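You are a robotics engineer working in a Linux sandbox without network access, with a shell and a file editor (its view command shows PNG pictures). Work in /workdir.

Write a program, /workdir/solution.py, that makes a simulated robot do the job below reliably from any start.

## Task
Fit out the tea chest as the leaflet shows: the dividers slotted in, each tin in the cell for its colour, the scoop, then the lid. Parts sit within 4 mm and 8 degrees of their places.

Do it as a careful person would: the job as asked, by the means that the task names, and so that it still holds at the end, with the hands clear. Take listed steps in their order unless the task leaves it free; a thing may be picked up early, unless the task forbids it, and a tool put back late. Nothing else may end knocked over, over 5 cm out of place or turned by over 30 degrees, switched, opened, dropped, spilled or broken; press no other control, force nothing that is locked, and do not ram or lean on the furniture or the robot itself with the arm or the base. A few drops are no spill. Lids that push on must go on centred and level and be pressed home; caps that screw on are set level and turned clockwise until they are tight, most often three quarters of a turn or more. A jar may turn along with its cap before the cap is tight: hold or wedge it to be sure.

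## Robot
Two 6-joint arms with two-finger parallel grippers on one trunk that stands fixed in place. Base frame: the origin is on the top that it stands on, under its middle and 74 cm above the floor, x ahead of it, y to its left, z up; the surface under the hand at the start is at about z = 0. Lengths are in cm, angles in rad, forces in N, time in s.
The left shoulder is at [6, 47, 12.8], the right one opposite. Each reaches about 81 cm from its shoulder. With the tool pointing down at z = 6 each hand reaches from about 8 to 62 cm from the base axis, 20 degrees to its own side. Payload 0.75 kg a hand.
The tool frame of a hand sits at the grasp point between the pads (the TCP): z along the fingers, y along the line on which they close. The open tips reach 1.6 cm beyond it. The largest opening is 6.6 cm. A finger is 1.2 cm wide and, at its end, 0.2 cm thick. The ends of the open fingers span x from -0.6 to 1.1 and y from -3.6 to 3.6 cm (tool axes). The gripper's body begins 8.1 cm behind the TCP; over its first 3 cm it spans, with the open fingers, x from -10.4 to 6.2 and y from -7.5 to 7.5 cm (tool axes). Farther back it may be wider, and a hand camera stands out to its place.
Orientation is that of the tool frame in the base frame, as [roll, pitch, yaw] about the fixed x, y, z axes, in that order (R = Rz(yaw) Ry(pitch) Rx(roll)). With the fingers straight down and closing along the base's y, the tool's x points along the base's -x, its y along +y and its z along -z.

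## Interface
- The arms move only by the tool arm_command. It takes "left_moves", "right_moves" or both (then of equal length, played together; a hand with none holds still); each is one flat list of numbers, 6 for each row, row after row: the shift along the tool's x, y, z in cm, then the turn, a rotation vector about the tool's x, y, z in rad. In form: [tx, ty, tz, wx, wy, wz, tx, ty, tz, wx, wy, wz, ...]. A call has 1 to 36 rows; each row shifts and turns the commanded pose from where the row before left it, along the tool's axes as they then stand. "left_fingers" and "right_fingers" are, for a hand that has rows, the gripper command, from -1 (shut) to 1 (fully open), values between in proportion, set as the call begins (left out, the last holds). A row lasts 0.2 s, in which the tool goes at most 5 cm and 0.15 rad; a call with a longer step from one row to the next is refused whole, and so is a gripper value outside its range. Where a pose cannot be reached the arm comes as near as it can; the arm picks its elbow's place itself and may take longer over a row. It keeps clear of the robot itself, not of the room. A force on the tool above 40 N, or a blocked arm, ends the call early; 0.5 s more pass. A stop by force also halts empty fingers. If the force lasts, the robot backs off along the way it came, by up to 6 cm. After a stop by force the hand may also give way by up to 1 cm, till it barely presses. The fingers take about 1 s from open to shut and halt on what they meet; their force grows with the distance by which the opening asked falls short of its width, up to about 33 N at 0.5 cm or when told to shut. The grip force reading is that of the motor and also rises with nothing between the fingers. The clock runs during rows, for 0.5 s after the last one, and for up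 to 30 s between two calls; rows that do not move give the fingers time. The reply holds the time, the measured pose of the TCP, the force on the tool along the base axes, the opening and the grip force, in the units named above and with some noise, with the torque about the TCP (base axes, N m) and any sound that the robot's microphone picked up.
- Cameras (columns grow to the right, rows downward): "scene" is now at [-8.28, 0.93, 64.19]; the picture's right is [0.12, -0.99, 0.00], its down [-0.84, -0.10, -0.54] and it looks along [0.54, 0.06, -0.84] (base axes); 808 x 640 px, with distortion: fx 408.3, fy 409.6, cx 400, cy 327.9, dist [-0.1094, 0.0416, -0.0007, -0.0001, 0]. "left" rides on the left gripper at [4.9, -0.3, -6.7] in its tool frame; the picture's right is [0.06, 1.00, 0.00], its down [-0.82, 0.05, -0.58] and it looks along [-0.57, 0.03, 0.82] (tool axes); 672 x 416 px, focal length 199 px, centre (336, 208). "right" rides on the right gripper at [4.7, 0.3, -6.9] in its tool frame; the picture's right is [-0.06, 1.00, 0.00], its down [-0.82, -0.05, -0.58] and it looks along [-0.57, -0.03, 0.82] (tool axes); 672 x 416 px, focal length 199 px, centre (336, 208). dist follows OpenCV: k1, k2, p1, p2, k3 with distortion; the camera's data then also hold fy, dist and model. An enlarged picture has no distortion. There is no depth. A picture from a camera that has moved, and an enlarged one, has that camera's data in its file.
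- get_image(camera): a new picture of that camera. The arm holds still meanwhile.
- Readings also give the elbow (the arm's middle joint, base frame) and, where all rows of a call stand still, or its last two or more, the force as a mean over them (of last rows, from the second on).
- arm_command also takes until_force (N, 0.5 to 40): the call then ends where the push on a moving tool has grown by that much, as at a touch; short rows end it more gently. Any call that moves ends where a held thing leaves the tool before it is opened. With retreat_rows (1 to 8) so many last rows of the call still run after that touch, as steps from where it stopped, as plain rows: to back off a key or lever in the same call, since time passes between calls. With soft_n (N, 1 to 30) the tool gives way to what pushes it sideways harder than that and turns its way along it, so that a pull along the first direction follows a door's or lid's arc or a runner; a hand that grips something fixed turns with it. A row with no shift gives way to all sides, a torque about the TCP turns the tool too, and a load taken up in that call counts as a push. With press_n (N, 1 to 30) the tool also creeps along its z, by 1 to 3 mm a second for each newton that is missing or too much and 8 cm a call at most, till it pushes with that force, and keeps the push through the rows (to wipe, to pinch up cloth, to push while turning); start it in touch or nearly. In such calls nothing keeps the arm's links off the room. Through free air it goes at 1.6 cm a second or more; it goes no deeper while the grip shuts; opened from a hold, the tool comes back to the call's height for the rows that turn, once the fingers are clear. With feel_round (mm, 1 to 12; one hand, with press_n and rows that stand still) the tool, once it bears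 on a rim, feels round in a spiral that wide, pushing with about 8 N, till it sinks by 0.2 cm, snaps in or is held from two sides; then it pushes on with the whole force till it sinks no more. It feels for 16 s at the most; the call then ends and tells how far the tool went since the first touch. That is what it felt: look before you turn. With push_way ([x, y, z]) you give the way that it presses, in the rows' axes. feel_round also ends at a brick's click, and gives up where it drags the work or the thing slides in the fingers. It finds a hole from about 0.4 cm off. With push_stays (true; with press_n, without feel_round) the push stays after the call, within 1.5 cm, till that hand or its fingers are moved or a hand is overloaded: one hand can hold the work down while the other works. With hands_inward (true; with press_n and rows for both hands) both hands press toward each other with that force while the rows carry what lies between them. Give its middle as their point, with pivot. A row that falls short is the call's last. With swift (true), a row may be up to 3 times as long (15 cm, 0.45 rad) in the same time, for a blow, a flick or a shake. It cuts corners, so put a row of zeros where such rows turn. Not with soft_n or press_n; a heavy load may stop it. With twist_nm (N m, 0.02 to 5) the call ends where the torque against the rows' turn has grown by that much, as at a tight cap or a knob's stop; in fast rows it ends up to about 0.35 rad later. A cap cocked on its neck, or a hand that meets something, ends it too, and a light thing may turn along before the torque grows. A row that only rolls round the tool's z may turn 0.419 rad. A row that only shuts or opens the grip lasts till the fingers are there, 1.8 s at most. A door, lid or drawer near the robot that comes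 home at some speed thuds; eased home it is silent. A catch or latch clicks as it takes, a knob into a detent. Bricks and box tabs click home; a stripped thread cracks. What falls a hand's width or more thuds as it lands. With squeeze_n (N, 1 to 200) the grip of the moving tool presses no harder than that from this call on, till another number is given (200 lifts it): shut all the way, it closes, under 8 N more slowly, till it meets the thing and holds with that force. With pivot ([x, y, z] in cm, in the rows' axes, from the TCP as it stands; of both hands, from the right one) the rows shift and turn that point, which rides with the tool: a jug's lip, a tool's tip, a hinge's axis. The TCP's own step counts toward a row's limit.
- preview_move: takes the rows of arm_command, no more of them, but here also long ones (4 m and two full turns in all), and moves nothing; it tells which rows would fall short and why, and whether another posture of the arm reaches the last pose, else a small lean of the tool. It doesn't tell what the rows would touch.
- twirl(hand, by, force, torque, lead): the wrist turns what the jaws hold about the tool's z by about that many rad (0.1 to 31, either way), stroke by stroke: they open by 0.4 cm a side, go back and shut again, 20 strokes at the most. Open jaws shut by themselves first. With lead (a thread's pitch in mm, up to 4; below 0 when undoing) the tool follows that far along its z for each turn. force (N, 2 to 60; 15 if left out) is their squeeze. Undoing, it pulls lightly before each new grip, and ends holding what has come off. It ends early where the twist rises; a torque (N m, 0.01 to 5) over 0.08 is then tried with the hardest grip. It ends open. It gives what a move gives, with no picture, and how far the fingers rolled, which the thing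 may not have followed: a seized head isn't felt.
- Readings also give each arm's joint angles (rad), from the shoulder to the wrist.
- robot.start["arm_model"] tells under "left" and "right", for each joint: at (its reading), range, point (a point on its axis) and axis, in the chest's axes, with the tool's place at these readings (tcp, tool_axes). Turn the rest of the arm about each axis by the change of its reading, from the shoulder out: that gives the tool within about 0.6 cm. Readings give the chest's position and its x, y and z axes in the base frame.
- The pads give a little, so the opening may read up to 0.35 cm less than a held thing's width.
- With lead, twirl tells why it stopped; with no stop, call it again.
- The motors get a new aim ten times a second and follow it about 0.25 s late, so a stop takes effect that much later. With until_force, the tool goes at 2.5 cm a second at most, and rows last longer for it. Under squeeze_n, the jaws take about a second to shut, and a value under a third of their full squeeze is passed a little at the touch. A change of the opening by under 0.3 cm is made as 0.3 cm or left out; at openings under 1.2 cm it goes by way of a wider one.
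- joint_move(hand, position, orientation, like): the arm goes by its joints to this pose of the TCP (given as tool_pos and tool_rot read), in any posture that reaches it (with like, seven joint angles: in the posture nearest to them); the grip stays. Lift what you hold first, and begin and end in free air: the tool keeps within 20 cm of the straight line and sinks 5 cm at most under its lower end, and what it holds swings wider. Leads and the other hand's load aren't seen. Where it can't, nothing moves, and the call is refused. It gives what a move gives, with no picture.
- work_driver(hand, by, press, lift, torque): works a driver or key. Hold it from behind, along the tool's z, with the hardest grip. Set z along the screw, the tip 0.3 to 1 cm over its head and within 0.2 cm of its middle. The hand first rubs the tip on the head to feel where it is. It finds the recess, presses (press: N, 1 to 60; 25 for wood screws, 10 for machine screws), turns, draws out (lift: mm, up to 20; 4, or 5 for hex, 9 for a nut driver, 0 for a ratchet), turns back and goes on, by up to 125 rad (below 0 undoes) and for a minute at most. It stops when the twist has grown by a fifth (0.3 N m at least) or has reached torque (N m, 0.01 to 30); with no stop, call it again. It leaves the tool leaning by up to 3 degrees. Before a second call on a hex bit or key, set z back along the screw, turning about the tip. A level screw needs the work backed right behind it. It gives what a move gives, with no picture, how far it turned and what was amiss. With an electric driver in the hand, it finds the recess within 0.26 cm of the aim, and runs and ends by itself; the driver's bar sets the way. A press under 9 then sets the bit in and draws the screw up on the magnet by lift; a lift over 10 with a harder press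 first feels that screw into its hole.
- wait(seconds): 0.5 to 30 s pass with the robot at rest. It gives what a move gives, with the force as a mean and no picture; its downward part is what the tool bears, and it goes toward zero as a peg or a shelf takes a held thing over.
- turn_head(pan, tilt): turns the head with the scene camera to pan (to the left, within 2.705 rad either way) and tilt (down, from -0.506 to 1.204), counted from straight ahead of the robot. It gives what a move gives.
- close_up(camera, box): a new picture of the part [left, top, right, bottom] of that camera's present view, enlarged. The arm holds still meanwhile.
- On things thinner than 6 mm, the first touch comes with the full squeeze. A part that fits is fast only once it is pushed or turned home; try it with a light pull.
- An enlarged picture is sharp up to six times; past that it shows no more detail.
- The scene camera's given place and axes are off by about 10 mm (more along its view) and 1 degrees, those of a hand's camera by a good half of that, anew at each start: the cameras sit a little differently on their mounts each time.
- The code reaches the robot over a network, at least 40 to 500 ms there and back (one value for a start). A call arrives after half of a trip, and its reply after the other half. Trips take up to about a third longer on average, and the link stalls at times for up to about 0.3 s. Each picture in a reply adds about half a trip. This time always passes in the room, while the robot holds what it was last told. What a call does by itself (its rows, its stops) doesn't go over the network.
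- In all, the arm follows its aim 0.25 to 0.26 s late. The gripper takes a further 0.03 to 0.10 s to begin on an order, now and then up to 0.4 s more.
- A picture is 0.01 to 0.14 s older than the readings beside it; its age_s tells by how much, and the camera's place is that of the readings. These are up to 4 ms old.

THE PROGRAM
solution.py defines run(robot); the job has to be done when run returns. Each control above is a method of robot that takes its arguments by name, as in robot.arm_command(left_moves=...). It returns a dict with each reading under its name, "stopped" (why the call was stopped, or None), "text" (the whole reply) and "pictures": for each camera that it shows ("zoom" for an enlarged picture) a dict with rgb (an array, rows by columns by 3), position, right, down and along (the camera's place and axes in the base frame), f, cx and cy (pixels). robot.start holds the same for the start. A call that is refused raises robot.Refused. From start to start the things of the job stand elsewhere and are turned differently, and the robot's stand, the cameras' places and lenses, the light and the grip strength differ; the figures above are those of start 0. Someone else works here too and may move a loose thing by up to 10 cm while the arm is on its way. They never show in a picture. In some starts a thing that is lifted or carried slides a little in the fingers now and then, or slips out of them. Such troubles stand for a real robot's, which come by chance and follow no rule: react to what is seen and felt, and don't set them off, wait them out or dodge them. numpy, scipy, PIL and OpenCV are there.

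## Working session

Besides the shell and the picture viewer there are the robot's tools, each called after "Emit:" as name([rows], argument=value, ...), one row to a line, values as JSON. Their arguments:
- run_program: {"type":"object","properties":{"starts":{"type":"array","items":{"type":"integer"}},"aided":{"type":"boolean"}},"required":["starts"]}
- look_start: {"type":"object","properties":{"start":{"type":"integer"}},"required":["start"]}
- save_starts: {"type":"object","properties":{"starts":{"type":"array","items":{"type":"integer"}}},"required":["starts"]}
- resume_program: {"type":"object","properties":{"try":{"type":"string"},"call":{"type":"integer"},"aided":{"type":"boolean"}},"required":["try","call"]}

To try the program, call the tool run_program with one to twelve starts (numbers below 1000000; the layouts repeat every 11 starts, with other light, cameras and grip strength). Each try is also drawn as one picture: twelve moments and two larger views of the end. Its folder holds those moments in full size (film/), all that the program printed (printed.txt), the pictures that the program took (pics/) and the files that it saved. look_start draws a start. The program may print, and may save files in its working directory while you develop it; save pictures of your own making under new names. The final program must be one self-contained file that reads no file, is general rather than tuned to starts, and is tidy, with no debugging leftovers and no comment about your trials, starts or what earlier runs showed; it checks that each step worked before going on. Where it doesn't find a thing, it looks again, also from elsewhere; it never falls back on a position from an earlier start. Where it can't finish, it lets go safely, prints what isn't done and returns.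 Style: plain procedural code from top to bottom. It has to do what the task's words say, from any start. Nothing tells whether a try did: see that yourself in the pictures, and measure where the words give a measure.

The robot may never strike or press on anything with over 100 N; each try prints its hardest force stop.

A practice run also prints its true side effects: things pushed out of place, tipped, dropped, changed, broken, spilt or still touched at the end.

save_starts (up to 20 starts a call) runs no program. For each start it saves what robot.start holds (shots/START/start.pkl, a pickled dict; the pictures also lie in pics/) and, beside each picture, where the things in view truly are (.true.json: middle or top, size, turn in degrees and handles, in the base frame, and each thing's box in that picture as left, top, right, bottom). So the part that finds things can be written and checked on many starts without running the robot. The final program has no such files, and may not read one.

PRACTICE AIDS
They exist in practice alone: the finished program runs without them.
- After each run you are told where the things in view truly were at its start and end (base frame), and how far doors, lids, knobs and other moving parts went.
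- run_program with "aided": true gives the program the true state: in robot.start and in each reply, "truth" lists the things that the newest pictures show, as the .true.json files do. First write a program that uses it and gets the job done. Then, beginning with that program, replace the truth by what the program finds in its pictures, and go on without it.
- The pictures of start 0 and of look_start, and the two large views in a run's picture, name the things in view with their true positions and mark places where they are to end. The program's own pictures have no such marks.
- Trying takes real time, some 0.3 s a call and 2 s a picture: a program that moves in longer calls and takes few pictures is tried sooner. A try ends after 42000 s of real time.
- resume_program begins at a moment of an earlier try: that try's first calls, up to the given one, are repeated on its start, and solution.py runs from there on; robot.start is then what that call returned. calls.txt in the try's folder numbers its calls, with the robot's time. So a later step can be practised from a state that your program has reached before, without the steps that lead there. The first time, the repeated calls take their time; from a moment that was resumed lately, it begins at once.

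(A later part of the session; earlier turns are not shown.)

```bash
cd /workdir && cat src/5_survey.py src/6_plan.py
```

```text
# ---------------------------------------------------------------- keeping track of the parts

HEAD_PANS, HEAD_TILT = (0.15, 0.6, -0.4), 1.0


def new_world(robot):
    """All parts, not yet found; fixtures are what else the arms must keep clear of."""
    world = SimpleNamespace(robot=robot, arms=[new_arm(robot, name) for name in ("left", "right")],
                            scene_fix=np.eye(4), head=None, pan=None, calibrated=False)
    world.chest, stand, rest = (new_part(kind, kind) for kind in ("chest", "stand", "rest"))
    world.shorts = [new_part("short divider", "short") for _ in STAND_SLOTS]
    world.long = new_part("long divider", "long")
    world.scoop, world.lid = new_part("scoop", "scoop", "brown"), new_part("lid", "lid")
    world.tins = [new_part(colour + " tin", "tin", colour) for colour in CELLS]
    for divider, y in zip(world.shorts, STAND_SLOTS):
        divider.base, divider.seat = stand, at(0, y, 1.2)
    world.long.base, world.long.seat = rest, at(-0.25, 0, 1.2)
    world.parts = [world.chest, stand, rest, world.lid, world.scoop, *world.tins, *world.shorts, world.long]
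    solids = [cylinder(0, 0, 5.5, (0, 2)), cylinder(0, 0, 3.2, (0, 62))]
    for arm in world.arms:
        x, y = arm.points[1][:2]
        solids += [cylinder(x, y, 11.3, (0, 1)), cylinder(x, y, 6.5, (0, 14)), box((x - 22, x), (y - 6, y + 6), (0, 4))]
    world.fixtures = [posed(new_part("robot", "robot", "black", solids), at())]
    return world


def group_at(world, part, pose):
    """The part and what stands in it, as they would be with the part at this pose."""
    return [posed(part, pose)] + [posed(other, pose @ other.seat) for other in world.parts if other.base is part]


def set_pose(world, part, pose):
    part.pose = pose
    for other in world.parts:
        if other.base is part:
            other.pose = None if pose is None else pose @ other.seat


def others_than(world, *parts):
    """The parts with known poses, but for these and what stands in them."""
    return [other for other in world.parts
            if other.pose is not None and not any(part is other or part is other.base for part in parts)]


def scene_picture(world, around=None):
    """The scene camera's whole view, or the part of it around some points, enlarged."""
    lens = world.robot.start["pictures"]["scene"]
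    size = np.array(lens["rgb"].shape[1::-1])
    low, high = np.zeros(2), size
    if around is not None:
        matrix = np.array([[lens["f"], 0, lens["cx"]], [0, lens.get("fy", lens["f"]), lens["cy"]], [0, 0, 1]])
        pixels = cv2.projectPoints(apply(inv(world.head @ world.scene_fix), around), np.zeros(3), np.zeros(3),
                                   matrix, np.array(lens.get("dist", np.zeros(5)), float))[0][:, 0]
        half = np.minimum(np.maximum(np.ptp(pixels, axis=0) / 2 + 12, size / 10), size / 2)
        middle = np.clip((pixels.min(0) + pixels.max(0)) / 2, half, size - half)
        low, high = middle - half, middle + half
    picture = new_picture(world.robot.close_up(camera="scene", box=[int(v) for v in (*low, *high)])["pictures"]["zoom"])
    world.head, picture.pose = picture.pose, picture.pose @ world.scene_fix
    for hull in sum([arm_hulls(arm) for arm in world.arms], []):
        paint(picture, picture.blind, hull, 0.3 * picture.focal / 60)
    return picture


def hand_picture(world, arm):
    picture = new_picture(world.robot.get_image(camera=arm.name)["pictures"][arm.name])
    q = solve(arm, picture.pose @ inv(arm.mount), arm.q)
    arm.q = arm.q if q is None else q
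    picture.pose = eye_pose = hand_pose(arm) @ arm.eye
    for hull in finger_hulls(arm.gap):
        paint(picture, picture.blind, apply(eye_pose @ inv(arm.eye), hull), 2)
    return picture


def find(world, picture, tones, part):
    """Looks for one free-standing part in the whole view and, if it is there, measures it enlarged."""
    set_pose(world, part, None)
    others, hidden = others_than(world), picture.blind.copy()
    for other in others + world.fixtures:
        for shape, (low, high) in other.solids:
            corners = grid(*zip(low, np.minimum(high, [99, 99, 30])))
            if shape == "cylinder":
                middle = (low + high) / 2 * [1, 1, 0]
                corners = np.vstack([apply(at(*middle, yaw), (corners - middle) * [0.75, 0.75, 1]) for yaw in (0, 0.79)])
            paint(picture, hidden, apply(other.pose, corners), 1)
    match, tries = likeness(tones, part.colour), []
    doubt = np.array([1, 1, 0.2, 0, 0, 0.06 * (part.kind != "tin")])
    if part.kind == "chest" and not world.calibrated:
        doubt = np.array([1, 1, 1.5, 0.015, 0.015, 0.06])
    for pose in candidates(picture, match, hidden, group_at(world, part, at()), 6):
        motion, quality = fit([picture], group_at(world, part, pose), others, pose, doubt, (1, 0.3))
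        cover = coverage(picture, match * (1 - hidden), group_at(world, part, motion @ pose), others)[0]
        tries.append((quality * np.clip(cover, 0, 0.5), motion @ pose))
        dbg('  try', part.name, pose[:2, 3], 'q %.2f cover %.2f' % (quality, cover))  #DBG
        if tries[-1][0] > 0.38:
            break
    score, pose = max(tries, key=lambda one: one[0], default=(0, None))
    if score < 0.15:
        return
    zoom = scene_picture(world, np.vstack([corners_of(one, one.pose) for one in group_at(world, part, pose)]))
    motion, quality = fit([zoom], group_at(world, part, pose), others, pose, doubt * 0.5)
    if quality > 0.3:
        set_pose(world, part, motion @ pose)
    if part.kind == "rest" and world.long.base is part and part.pose is not None:
        dbg('  notches', notch_contrast(zoom, world.long.pose, 1), notch_contrast(zoom, world.long.pose, -1))  #DBG
        if notch_contrast(zoom, world.long.pose, 1) > notch_contrast(zoom, world.long.pose, -1):
            set_pose(world, part, part.pose @ at(yaw=np.pi))
    dbg('found' if quality > 0.3 else 'NOT found', part.name, dbg_pose(motion @ pose), '%.2f/%.2f' % (score, quality))  #DBG


def whole_view(world):
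    picture = scene_picture(world)
    return picture, picture.tones - table_tone(picture)


def survey(world, parts):
    """Finds these parts with the arms parked, turning the head for any that do not show."""
    park(world, world.arms)
    for part in parts:
        set_pose(world, part, None)
    for pan in HEAD_PANS:
        if pan != world.pan:
            world.robot.turn_head(pan=pan, tilt=HEAD_TILT)
            world.pan = pan
        picture, tones = whole_view(world)
        if len(world.fixtures) == 1:
            world.fixtures += filter(None, [find_leaflet(picture, tones)])
        for part in parts:
            if part.pose is None:
                find(world, picture, tones, part)
        if all(part.pose is not None for part in parts):
            break
    if world.pan != HEAD_PANS[0]:
        world.robot.turn_head(pan=HEAD_PANS[0], tilt=HEAD_TILT)
        world.pan = HEAD_PANS[0]
        whole_view(world)
        if world.calibrated:
            register_scene(world)


def register_scene(world):
    """Corrects the scene camera's pose so that it sees the chest where the hands know it to be."""
    chest = world.chest
    for spreads in ((1, 1, 0.3, 0.1), (0.1,)):
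        zoom = scene_picture(world, corners_of(chest, chest.pose))
        motion, quality = fit([zoom], [chest], others_than(world, chest) + group_at(world, chest, chest.pose)[1:],
                              chest.pose, np.array([1.5, 1.5, 1.5, 0.015, 0.015, 0.02]), spreads)
        if quality < 0.35:
            raise Trouble("the scene camera does not see the chest clearly")
        world.scene_fix = inv(world.head) @ inv(motion) @ zoom.pose


# Views of the chest for calibration: ahead of it, to the arm's side, height, turn inward and lean.
VIEWS = ((-1, 6, 15, 0.0, 0.0), (-7, 7, 13, -0.2, 0.4), (-3, 3, 12, 0.7, 0.25), (0, 13, 12, 1.6, 0.35),
         (2, 13, 16, 1.1, -0.15), (-3, 9, 12, 0.3, -0.15), (-9, 15, 15, 0.5, 0.1))


def gather_views(world, arm):
    """Pictures of the chest from several poses of the hand, each with its joint readings."""
    side, views = np.sign(arm.points[1][1]), []
    for ahead, aside, height, turn, lean in VIEWS:
        x, y = world.chest.pose[:2, 3]
        poses = [downward(x + ahead, y + side * (aside + more), height, -side * turn, lean) for more in range(0, 16, 2)]
        for pose in poses:
            q = joints_for(arm, pose, bend=0.6)
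            if q is not None and min(room_for(world, arm, q, OPEN)) > 3:
                travel(world, arm, pose, OPEN)
                views.append(SimpleNamespace(arm=arm, picture=hand_picture(world, arm), q=arm.q))
                break
    park(world, [arm])
    if len(views) < 4:
        raise Trouble("the %s hand cannot get a view of the chest" % arm.name)
    arm.eye, contrast = fit_fingers([view.picture for view in views], OPEN, arm.eye)
    dbg(arm.name, 'eye', arm.eye[:3, 3], 'contrast %.2f' % contrast)  #DBG
    if contrast < 0.3:
        raise Trouble("the %s camera does not show its fingers" % arm.name)
    for view in views:
        view.picture.pose, view.picture.blind = arm.eye, 0 * view.picture.blind
        for hull in finger_hulls(OPEN):
            paint(view.picture, view.picture.blind, hull, 3)
    return views


def calibrate(world):
    """Finds each arm's joint offsets, and the chest's true place, from views of the chest."""
    chest, views = world.chest, gather_views(world, world.arms[0]) + gather_views(world, world.arms[1])
    guess, fix = at(*chest.pose[:2, 3], 0, turn_of(chest.pose)[2]), world.arms[0].fix
    doubt = np.array([2, 2, 0.03] + 2 * ([0.02] * 3 + [0.05] * 3 + [0.12] * 3 + [0.012] * 3))

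    def adopt(state):
        values = state * doubt
        chest.pose = guess @ at(*values[:2], 0, values[2])
        for arm, own in zip(world.arms, values[3:].reshape(2, 12)):
            arm.offset, arm.fix = own[:6], fix @ twist(own[6:])

    def misses(state, good):
        adopt(state)
        errors = [change_of(inv(hand_pose(view.arm, view.q)) @ chest.pose @ view.hand) for view in good]
        return np.r_[np.ravel(errors / np.repeat([0.08, 0.004], 3)), state]

    state = np.zeros(len(doubt))
    adopt(state)
    for reach, spreads in (((1.3, 0.055), (1, 1, 0.3, 0.1)), ((0.4, 0.015), (1, 0.3))):
        for view in views:
            hand = hand_pose(view.arm, view.q)
            view.picture.pose = hand @ view.arm.eye
            motion, view.quality = fit([view.picture], [chest], [], hand, np.repeat(reach, 3), spreads)
            view.hand = inv(motion @ chest.pose) @ hand
        good = [view for view in views if view.quality > 0.5]
        if any(sum(view.arm is arm for view in good) < 2 for arm in world.arms):
            raise Trouble("the hand cameras do not see the chest clearly")
        state = least_squares(misses, state, args=(good,), loss="soft_l1").x
        adopt(state)
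        dbg('calib', len(good), dbg_pose(chest.pose), 'rms', misses(state, good)[:6 * len(good)].reshape(-1, 6).std(0) * np.repeat([0.08, 0.23], 3))  #DBG
    for arm in world.arms: dbg(arm.name, 'offset', np.degrees(arm.offset), 'fix', dbg_pose(arm.fix))  #DBG
    world.calibrated = True
    register_scene(world)
# ---------------------------------------------------------------- choosing hand and grasp

# For each kind of part: its width between the fingers, their opening to take it and to let it go,
# and the turns about its upright that leave it the same.
WIDTH = {"short": 0.4, "long": 0.4, "tin": 4.4, "scoop": 1.3, "lid": 2.36}
TAKE = {"short": 2.6, "long": 3.0, "tin": 6.2, "scoop": 3.4, "lid": 5.0}
LEAVE = {"short": 1.8, "long": 1.8, "tin": 5.3, "scoop": 2.0, "lid": 4.5}
TURNS = {"short": (0, np.pi), "long": (0,), "tin": np.arange(24) * np.pi / 12, "scoop": (0,), "lid": (0, np.pi)}


def grasps_for(part):
    """Poses of the hand in the part's frame, each with a cost for its lean."""
    spots = {"short": [(-2.7, 1.8, 0)], "tin": [(0, 4.3, 0)],
             "long": [(x, 1.8, yaw) for x in (-LONG_SEAT, 5.2 - LONG_SEAT) for yaw in (0, np.pi)],
             "scoop": [(-2.1, 0.4, yaw) for yaw in (0, np.pi)],
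             "lid": [(0, 3.6, yaw) for yaw in np.arange(12) * np.pi / 12]}[part.kind]
    best = 0.17 if part.kind == "short" else 0
    return [(4 * (lean - best) ** 2, downward(x, 0, z, yaw, lean) @ at(z=-1.6))
            for x, z, yaw in spots for lean in (0, 0.17, -0.17, 0.33, -0.33, 0.45, 0.56)]


def posture_cost(arm, pose, rise):
    """How awkward the arm is at a pose and on the way up from it; also its joint angles there."""
    q = joints_for(arm, pose, bend=0.5)
    above = None if q is None else joints_for(arm, at(z=rise) @ pose, q, 0.36)
    if above is None:
        return np.inf, q
    return 4 * max(1 - above[2], 0) ** 2 + 0.06 * q[5] ** 2 + 0.2 * q[3] ** 2 + 4 * max(q[4] - 1.9, 0), q


def best_turn(world, arm, part, pose, grasp, opening, rise):
    """The least cost of holding the part at a pose, and the turn of the part that gives it."""
    options = [(*posture_cost(arm, pose @ at(yaw=turn) @ grasp, rise), turn) for turn in TURNS[part.kind]]
    best = (np.inf, 0)
    for cost, q, turn in sorted(options, key=lambda option: option[0]):
        if cost >= best[0]:
            break
        fingers, body = room_for(world, arm, q, opening, [part])
        above = joints_for(arm, at(z=9) @ hand_pose(arm, q), q)
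        if above is not None:
            body = min(body, room_for(world, arm, above, opening, [part])[1])
        if fingers > 0.03 and body > 0.4:
            best = min(best, (cost + 3 * max(0.6 - fingers, 0) + 0.5 * max(2.5 - body, 0), turn))
    return best


def choose(world, part, start, goal):
    """The easiest way for one hand to move the part between two poses, or None."""
    best = None
    for arm in world.arms:
        arm.drift = np.eye(4)
        for cost, grasp in sorted(grasps_for(part), key=lambda option: option[0]):
            if best is not None and cost >= best.cost:
                break
            rise = {"lid": 4, "tin": 8, "scoop": 8}.get(part.kind, 6)
            leaving, leave_turn = best_turn(world, arm, part, goal, grasp, LEAVE[part.kind], rise)
            if best is None and leaving < np.inf or best is not None and cost + leaving < best.cost:
                taking, take_turn = best_turn(world, arm, part, start, grasp, TAKE[part.kind], 4.5)
                if cost + leaving + taking < (np.inf if best is None else best.cost):
                    best = SimpleNamespace(cost=cost + leaving + taking, arm=arm, hold=at(yaw=take_turn) @ grasp,
                                           turn=at(yaw=leave_turn - take_turn))
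    return best


def free_spots(world, part):
    """Where the part could wait for the other hand: what it would stand in, and its pose there."""
    chest = world.chest
    if part.kind == "short":
        taken = [other.seat[1, 3] for other in world.shorts if other.base is chest]
        return [(chest, at(0, y, FLOOR)) for y in GROOVES if all(abs(y - other) > 1 for other in taken)]
    spots = []
    for x, y, yaw in grid((14, 19, 24, 30, 36, 42), (0, -6, 6, -12, 12), (0, np.pi / 2)) if part.kind != "long" else ():
        outline_points = grid(*[np.linspace(low, high, 9) for low, high in part.bounds.T[:2]], (2.5,))
        if room_around(world, apply(at(x, y, 0, yaw), outline_points), [part]) > 2.4:
            spots.append((None, at(x, y, 0, yaw)))
    return spots


def plan(world, part, seat):
    """The next move of the part toward its seat in the chest: direct, or to where the other hand reaches."""
    goal = world.chest.pose @ seat
    move = choose(world, part, part.pose, goal)
    if move is not None:
        return move, world.chest, seat @ move.turn
    relays = []
    for base, spot in free_spots(world, part):
        middle = spot if base is None else base.pose @ spot
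        first = choose(world, part, part.pose, middle)
        second = first and choose(world, part, middle, goal)
        if second:
            relays.append((first.cost + second.cost, first, base, spot @ first.turn))
        if len(relays) == 3:
            break
    if not relays:
        raise Trouble("no hand can take the %s to its place" % part.name)
    return min(relays, key=lambda relay: relay[0])[1:]
```

```bash
cd /workdir && cat src/7_handle.py src/9_run.py src/dbg.py build.py; ls runs shots dev
```

```text
# ---------------------------------------------------------------- taking and placing

# Heights of a part's underside over the chest's: where it hangs free of all else, where it is lined
# up, and the stages of its way down.
FREE = {"short": 5.15, "long": 5.15, "tin": 7.4, "scoop": 7.4, "lid": 7.4}
MOUTH = {"short": 5.15, "long": 5.15, "tin": 5.15, "scoop": 5.3, "lid": 6.25}
STAGES = {"short": (3.9,), "long": (3.6, 1.9), "tin": (3.4,), "scoop": (3.4,), "lid": ()}


def held_pose(arm):
    return hand_pose(arm) @ arm.grip


def misplacement(part, pose, goal):
    """How far each corner of the part's underside is from where it should be."""
    if part.kind == "tin":
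        points = [[0, 0, 0], [0, 0, 3]]
    else:
        points = grid(*part.bounds.T[:2], (0,))
    return apply(pose, points) - apply(goal, points)


def watch_chest(world, arm):
    """Measures the chest with the scene camera and the hand against the chest; gives both pictures."""
    chest = world.chest
    held = [] if arm.held is None else [posed(arm.held, held_pose(arm))]
    around = np.vstack([corners_of(part, part.pose) for part in [chest] + held])
    scene, view = scene_picture(world, around), hand_picture(world, arm)
    still = [part for part in others_than(world) if part is not chest] + held
    hand = hand_pose(arm)
    motion, quality = fit([view], [chest], still, hand, np.repeat([0.25, 0.008], 3), (1, 0.3))
    if quality < 0.45:
        motion, quality = fit([view], [chest], still, hand, np.repeat([0.8, 0.025], 3))
    if quality < 0.35:
        raise Trouble("the chest is not where it was")
    arm.drift, view.pose = inv(motion) @ arm.drift, inv(motion) @ view.pose
    return [view, scene]


def measure_grip(world, arm, pictures):
    """Measures how the held part sits in the fingers."""
    part, hand = arm.held, hand_pose(arm)
    doubt = np.array([0.3, 0.1, 0.3, 0.02, 0.05, 0.03])
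    about = hand @ at(z=1.4)
    motion, quality = fit(pictures, [posed(part, hand @ arm.grip)], others_than(world), about, doubt, (1, 0.3))
    if quality < 0.55:
        wider = fit(pictures, [posed(part, hand @ arm.grip)], others_than(world), about, 3 * doubt, (1, 1, 0.3, 0.1))
        motion, quality = max((motion, quality), wider, key=lambda result: result[1])
    if quality < 0.3:
        raise Trouble("the %s is not in the fingers as it should be" % part.name)
    arm.grip = inv(hand) @ motion @ hand @ arm.grip


def sight(world, arm, part, reach):
    """Measures a part with the hand's camera, from above it."""
    if part.base is world.chest:
        watch_chest(world, arm)
        return
    whole, view = part.base or part, hand_picture(world, arm)
    doubt = np.array([reach, reach, 0.15, 0.005, 0.005, 0.06 * reach * (part.kind != "tin")])
    motion, quality = fit([view], group_at(world, whole, whole.pose), others_than(world, whole), whole.pose, doubt)
    if quality < 0.4:
        raise Trouble("the %s is not where it was" % part.name)
    set_pose(world, whole, motion @ whole.pose)


def pick(world, arm, part, hold):
    """Takes the part; hold is the hand's pose in the part's frame."""
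    rise = part.bounds[1, 2] - apply(hold, [0, 0, 1.6])[2] + 0.7
    park(world, [other for other in world.arms if other is not arm])
    travel(world, arm, at(z=rise + 2) @ part.pose @ hold, TAKE[part.kind])
    sight(world, arm, part, 0.8)
    for _ in range(5):
        settle(arm, at(z=rise) @ part.pose @ hold)
        sight(world, arm, part, 0.25)
        error = change_of(inv(at(z=rise) @ part.pose @ hold) @ hand_pose(arm))
        dbg('  pick error', error[:3], np.degrees(error[3:]))  #DBG
        if norm(error[:3]) < 0.16 and norm(error[3:]) < 0.015:
            break
    if norm(error[:3]) > 0.45:
        raise Trouble("the hand does not come to rest over the " + part.name)
    slide(arm, part.pose @ hold)
    error = change_of(inv(part.pose @ hold) @ hand_pose(arm))
    dbg('  down error', error[:3], np.degrees(error[3:]))  #DBG
    if norm(error[:3]) > 0.6:
        raise Trouble("the fingers met something beside the " + part.name)
    set_fingers(arm, 0)
    dbg('  gap', arm.gap, 'force', arm.reply[arm.name + '_grasp_force'], 'grip', dbg_pose(inv(hand_pose(arm)) @ part.pose))  #DBG
    if not WIDTH[part.kind] - 0.38 < arm.gap < WIDTH[part.kind] + 0.3:
        raise Trouble("the fingers missed the " + part.name)
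    grip = inv(hand_pose(arm)) @ part.pose
    arm.held, arm.grip = part, at(y=-apply(grip, apply(hold, [0, 0, 1.6]))[1]) @ grip
    depth = 4.5 if part.base is world.chest else 2.0
    part.pose = part.base = None
    slide(arm, at(z=depth) @ hand_pose(arm))


def approach(arm, goal, run):
    """Settles the held part run above a pose and lowers it there."""
    hand = goal @ inv(arm.grip)
    settle(arm, hand, run)
    return misplacement(arm.held, held_pose(arm), goal)


def line_up(world, arm, goal):
    """Brings the held part to the mouth of its place, going by both cameras."""
    part = arm.held
    mouth = at(z=MOUTH[part.kind] - goal[2, 3]) @ goal
    run = FREE[part.kind] - MOUTH[part.kind]
    approach(arm, at(z=run) @ mouth, 0)
    for attempt in range(4):
        measure_grip(world, arm, watch_chest(world, arm))
        error = misplacement(part, held_pose(arm), mouth)
        dbg('  seen error', error[[0, -1]].ravel(), 'grip', dbg_pose(arm.grip))  #DBG
        if attempt and norm(error[:, :2]).max() < 0.07 + 0.02 * attempt and np.ptp(error[:, 2]) < 0.3 + 3 * (part.kind == "tin"):
            break
        for again in range(4):
            error = approach(arm, mouth, run)
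            dbg('  read error', error[[0, -1]].ravel())  #DBG
            if norm(error[:, :2]).max() < 0.05 + 0.015 * again:
                break
    return mouth


def lower(world, arm, goal):
    """Lowers the held part into its place by stages; False if it catches on the way."""
    part = arm.held
    for height in (*STAGES[part.kind], goal[2, 3] - 0.1):
        stage = at(z=height - goal[2, 3]) @ goal
        slide(arm, stage @ inv(arm.grip), 0.35)
        felt = misplacement(part, held_pose(arm), stage)
        measure_grip(world, arm, watch_chest(world, arm))
        error = misplacement(part, held_pose(arm), stage)
        dbg('  stage', height, 'felt', felt[[0, -1]].ravel(), 'seen', error[[0, -1]].ravel(), 'force', arm.reply[arm.name + '_wrist_force'])  #DBG
        if error[:, 2].max() > 0.45:
            return False
    return True


def place(world, arm, base, seat):
    """Puts the held part at its seat in the chest, or down on the table, and lets go."""
    part = arm.held
    if base is None:
        travel(world, arm, at(z=2) @ seat @ inv(arm.grip))
        settle(arm, at(z=0.8) @ seat @ inv(arm.grip))
        slide(arm, at(z=-0.2) @ seat @ inv(arm.grip))
    else:
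        travel(world, arm, at(z=FREE[part.kind] + 1.5 - seat[2, 3]) @ base.pose @ seat @ inv(arm.grip))
        for attempt in range(4):
            mouth = line_up(world, arm, base.pose @ seat)
            if lower(world, arm, base.pose @ seat):
                break
            slide(arm, at(z=0.5) @ mouth @ inv(arm.grip))
        else:
            raise Trouble("the %s does not go into its place" % part.name)
    set_fingers(arm, LEAVE[part.kind])
    part.base, part.seat, part.pose, arm.held = base, seat, seat if base is None else base.pose @ seat, None
    rise = max(part.pose[2, 3] + part.bounds[1, 2], FREE[part.kind]) + 0.8 - apply(hand_pose(arm), [0, 0, 1.6])[2]
    slide(arm, at(z=rise) @ hand_pose(arm))
    if base is not None:
        pictures = watch_chest(world, arm)
        motion, quality = fit(pictures, [part], others_than(world, part), part.pose, np.array([0.15, 0.15, 0.3, 0.02, 0.02, 0.02]), (1, 0.3))
        dbg('PLACED', part.name, 'q %.2f' % quality, misplacement(part, motion @ part.pose, part.pose)[[0, -1]].ravel())  #DBG
def put(world, part, seat):
    for _ in range(3):
        t0 = time.process_time()  #DBG
        move, base, spot = plan(world, part, seat)
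        dbg('PLAN', part.name, move.arm.name, 'cost %.2f' % move.cost, 'hold', dbg_pose(move.hold), 'to', dbg_pose(spot), '%.1fs' % (time.process_time() - t0))  #DBG
        pick(world, move.arm, part, move.hold)
        place(world, move.arm, base, spot)
        if base is not None and norm(spot[:3, 3] - seat[:3, 3]) < 0.1:
            return


def run(robot):
    world = new_world(robot)
    survey(world, [world.chest])
    chest = world.chest
    if chest.pose[0, 0] < 0:
        chest.pose = chest.pose @ at(yaw=np.pi)
    calibrate(world)
    survey(world, [part for part in world.parts if part.base is None and part is not chest])
    steps = [(part, at(0, y, FLOOR)) for part, y in zip(world.shorts, GROOVES)]
    steps.append((world.long, at(0, LONG_SEAT, FLOOR, np.pi / 2)))
    steps += [(tin, at(*CELLS[tin.colour], FLOOR)) for tin in world.tins]
    steps += [(world.scoop, at(0, SCOOP_SEAT, FLOOR)), (world.lid, at(0, 0, RIM))]
    try:
        for part, seat in steps:
            put(world, part, seat)
    except Trouble as trouble:
        print(trouble)
        return
    park(world, world.arms)
import pickle, time, os
np.set_printoptions(precision=2, suppress=True, linewidth=200)
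DBG = SimpleNamespace(n=0, last=None, save=True, robot=None, t=0.0, keep=[])
def dbg(*a): print('%5.0f' % DBG.t, *a, flush=True)
def dbg_draw(views, found):
    out = []; k = 0
    for e in views:
        im = e.picture.rgb.copy(); b = e.picture.blind > 0
        im[b] = im[b] * 0.7 + np.array([0, 0, 45])
        for q, g in zip(e.pixels, found[k:]): cv2.circle(im, (int(q[0] * 16), int(q[1] * 16)), 15, (0, 255, 0) if g else (255, 0, 0), -1, cv2.LINE_AA, 4)
        k += len(e.pixels); out.append(im)
    h = max(i.shape[0] for i in out)
    return np.hstack([np.pad(i, ((0, h - i.shape[0]), (0, 0), (0, 0))) for i in out])
def dbg_fit(moving, views, found, change):
    DBG.n += 1; DBG.last = dbg_draw(views, found); name = moving[0].name.replace(' ', '_')
    if DBG.save:
        cv2.imwrite('f%03d_%s.jpg' % (DBG.n, name), DBG.last[..., ::-1], [1, 88])
        dbg('   fit', DBG.n, name, 'q %.2f n %d' % (np.mean(found), len(found)), change[:3], np.degrees(change[3:]))
def dbg_pose(T):
    e = np.degrees(Rotation.from_matrix(T[:3, :3]).as_euler('xyz'))
    return '(%.2f %.2f %.2f | %.1f %.1f %.1f)' % (*T[:3, 3], *e)
import sys,glob,re
final='final' in sys.argv
text='\n\n'.join(open(f).read().strip('\n')+'\n' for f in sorted(glob.glob('src/[0-9]*.py')))
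if final: text=''.join(l for l in text.splitlines(True) if '#DBG' not in l)
else: text=text.replace('#DBGHEAD',open('src/dbg.py').read())
open('solution.py','w').write(text)
print(len(text.splitlines()),'lines')
dev:
T003.pkl
an1.py
an10.py
an2.py
an3.py
an4.py
an5.py
an6.py
an7.py
an8.py
an9.py
fit0.py
kin0.py
res005.pkl
t1.py
t2.py
t3.py
t4.py
vis0.py

runs:
002_start1
003_start0
004_start0
005_start2
005_start6
005_start9
006_start0
007_start11
008_start11
009_start22
010_start1
010_start10
010_start11
010_start16
010_start2
010_start3
010_start4
010_start6
010_start7
010_start8
010_start9

shots:
0
1
10
11
12
13
14
15
16
17
18
19
2
3
4
5
6
7
8
9
```

```bash
cd /workdir && python3 build.py
```

```text
1301 lines
```

Emit:
run_program(starts=[2])

```text
start 2: the program ran to its end; ended at 253 s after 159 calls; force stops 0; side effects: tc short0 is still touched; picture: runs/011_start2/film.png
truly, at the start (base frame, cm): short divider middle [43.9, -23.0, 2.9], turned 2.0 degrees; short divider middle [44.1, -27.4, 2.9], turned 2.0 degrees; short divider middle [44.3, -31.8, 2.9], turned 2.0 degrees; short divider middle [44.4, -36.2, 2.9], turned 2.0 degrees; long divider middle [40.7, 3.4, 2.9], turned -91.0 degrees; black tea tin middle [29.8, 28.9, 3.1], turned 162.0 degrees; green tea tin middle [9.2, 24.1, 3.1], turned 23.0 degrees; red tea tin middle [56.7, 31.1, 3.1], turned 34.0 degrees; yellow tea tin middle [30.0, 20.2, 3.1], turned -144.0 degrees; blue tea tin middle [16.3, 3.0, 3.1], turned -38.0 degrees; white tea tin middle [16.2, 14.8, 3.1], turned -43.0 degrees; purple tea tin middle [42.4, 27.9, 3.1], turned -16.0 degrees; orange tea tin middle [53.5, 41.2, 3.1], turned -69.0 degrees; tea scoop middle [43.9, -13.9, 1.0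], turned -83.0 degrees; chest lid middle [24.1, -37.7, 2.7], turned 120.0 degrees; tea chest middle [30.5, 0.0, 3.0], turned -90.0 degrees
truly, at the end (base frame, cm): short divider middle [31.7, 7.5, 8.3], turned -2.0 degrees; short divider middle [44.1, -27.7, 2.9], turned 2.0 degrees; short divider middle [44.2, -32.1, 2.9], turned 2.0 degrees; short divider middle [44.3, -36.5, 2.9], turned 2.0 degrees; long divider middle [40.7, 3.4, 2.9], turned -91.0 degrees; black tea tin middle [29.8, 28.9, 3.1], turned 162.0 degrees; green tea tin middle [9.2, 24.1, 3.1], turned 23.0 degrees; red tea tin middle [56.7, 31.1, 3.1], turned 34.0 degrees; yellow tea tin middle [30.0, 20.2, 3.1], turned -144.0 degrees; blue tea tin middle [16.3, 3.0, 3.1], turned -38.0 degrees; white tea tin middle [16.2, 14.8, 3.1], turned -43.0 degrees; purple tea tin middle [42.4, 27.9, 3.1], turned -16.0 degrees; orange tea tin middle [53.5, 41.2, 3.1], turned -69.0 degrees; tea scoop middle [43.9, -13.9, 1.0], turned -83.0 degrees; chest lid middle [24.1, -37.7, 2.7], turned 120.0 degrees; tea chest middle [30.5, 0.0, 3.0], turned -90.0 degrees
4, 6.4, 0.5]
  211    fit 88 chest q 0.82 n 300 [-0.01  0.09  0.05] [0.08 0.11 0.03]
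  211    fit 89 short_divider q 0.72 n 43 [-0.11 -0.13  0.02] [-0.01  2.08  2.31]
  211   stage 0.7000000000000001 felt [0.49 0.11 0.84 0.49 0.05 1.07] seen [ 0.46  0.1   1.05  0.47 -0.33  0.89] force [-0.8, 0.9, 13.6]
  216    fit 90 chest q 0.81 n 345 [ 0.05 -0.05 -0.04] [-0.14 -0.2  -0.05]
  216    fit 91 short_divider q 0.65 n 52 [0.02 0.12 0.01] [-0.03 -0.8  -1.95]
  216   seen error [ 0.19  0.32 -0.3   0.18  0.58 -0.22] grip (-0.69 -0.12 3.90 | 178.3 -25.4 179.4)
  220   read error [-0.12 -0.21 -0.06 -0.12 -0.23 -0.06]
  222   read error [-0.18  0.11 -0.12 -0.18  0.11 -0.1 ]
  224   read error [ 0.06 -0.01  0.23  0.06  0.04  0.27]
  224    fit 92 chest q 0.84 n 361 [-0.   -0.03  0.  ] [ 0.03 -0.05 -0.01]
  224    fit 93 short_divider q 0.73 n 51 [0.08 0.01 0.08] [-0.18  0.54 -0.2 ]
  224   seen error [-0.01  0.02  0.2  -0.02  0.11  0.11] grip (-0.59 -0.09 3.99 | 178.5 -26.0 179.1)
  228   read error [-0.04  0.03 -0.05 -0.04  0.03 -0.07]
  228    fit 94 chest q 0.82 n 372 [ 0.   -0.02 -0.  ] [-0.02 -0.02  0.03]
  228    fit 95 short_divider q 0.76 n 50 [0.12 0.   0.07] [ 0.13 -0.05 -0.23]
  228   seen error [-0.14  0.01 -0.14 -0.14  0.03 -0.17] grip (-0.47 -0.10 4.05 | 178.4 -25.9 178.9)
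  231   read error [ 0.09 -0.02  0.04  0.09 -0.05 -0.03]
  234   read error [ 0.05 -0.03 -0.02  0.05  0.02  0.05]
  234    fit 96 chest q 0.83 n 378 [ 0.    0.02 -0.01] [-0.05 -0.01 -0.04]
  234    fit 97 short_divider q 0.74 n 43 [ 0.17  0.   -0.19] [-0.5   0.36  0.23]
  234   seen error [-0.23 -0.03  0.13 -0.23 -0.01  0.1 ] grip (-0.28 -0.07 3.87 | 179.0 -26.3 178.9)
  237   read error [-0.15  0.03 -0.08 -0.15  0.01 -0.13]
  240   read error [ 0.1  -0.   -0.01  0.1   0.03  0.04]
  242   read error [-0.01 -0.11  0.09 -0.01 -0.16  0.04]
  244   read error [-0.13 -0.02 -0.14 -0.14 -0.02 -0.12]
  246    fit 98 chest q 0.82 n 348 [-0.01 -0.01 -0.01] [0.02 0.02 0.03]
  246    fit 99 short_divider q 0.69 n 39 [-0.03 -0.01  0.  ] [ 0.22 -0.04 -0.21]
  246   stage 3.9 felt [0.1  0.11 0.11 0.1  0.12 0.12] seen [0.08 0.07 0.12 0.08 0.09 0.13] force [0.3, 1.4, 2.3]
  250    fit 100 chest q 0.81 n 323 [-0.03  0.04  0.06] [ 0.15  0.28 -0.01]
  250    fit 101 short_divider q 0.72 n 25 [-0.04  0.03  0.04] [-0.02  0.96 -0.68]
  250   stage 0.7000000000000001 felt [0.22 0.1  0.75 0.22 0.12 0.89] seen [0.17 0.03 0.84 0.17 0.18 0.83] force [-2.1, 1.2, 11.3]
the short divider does not go into its place
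```

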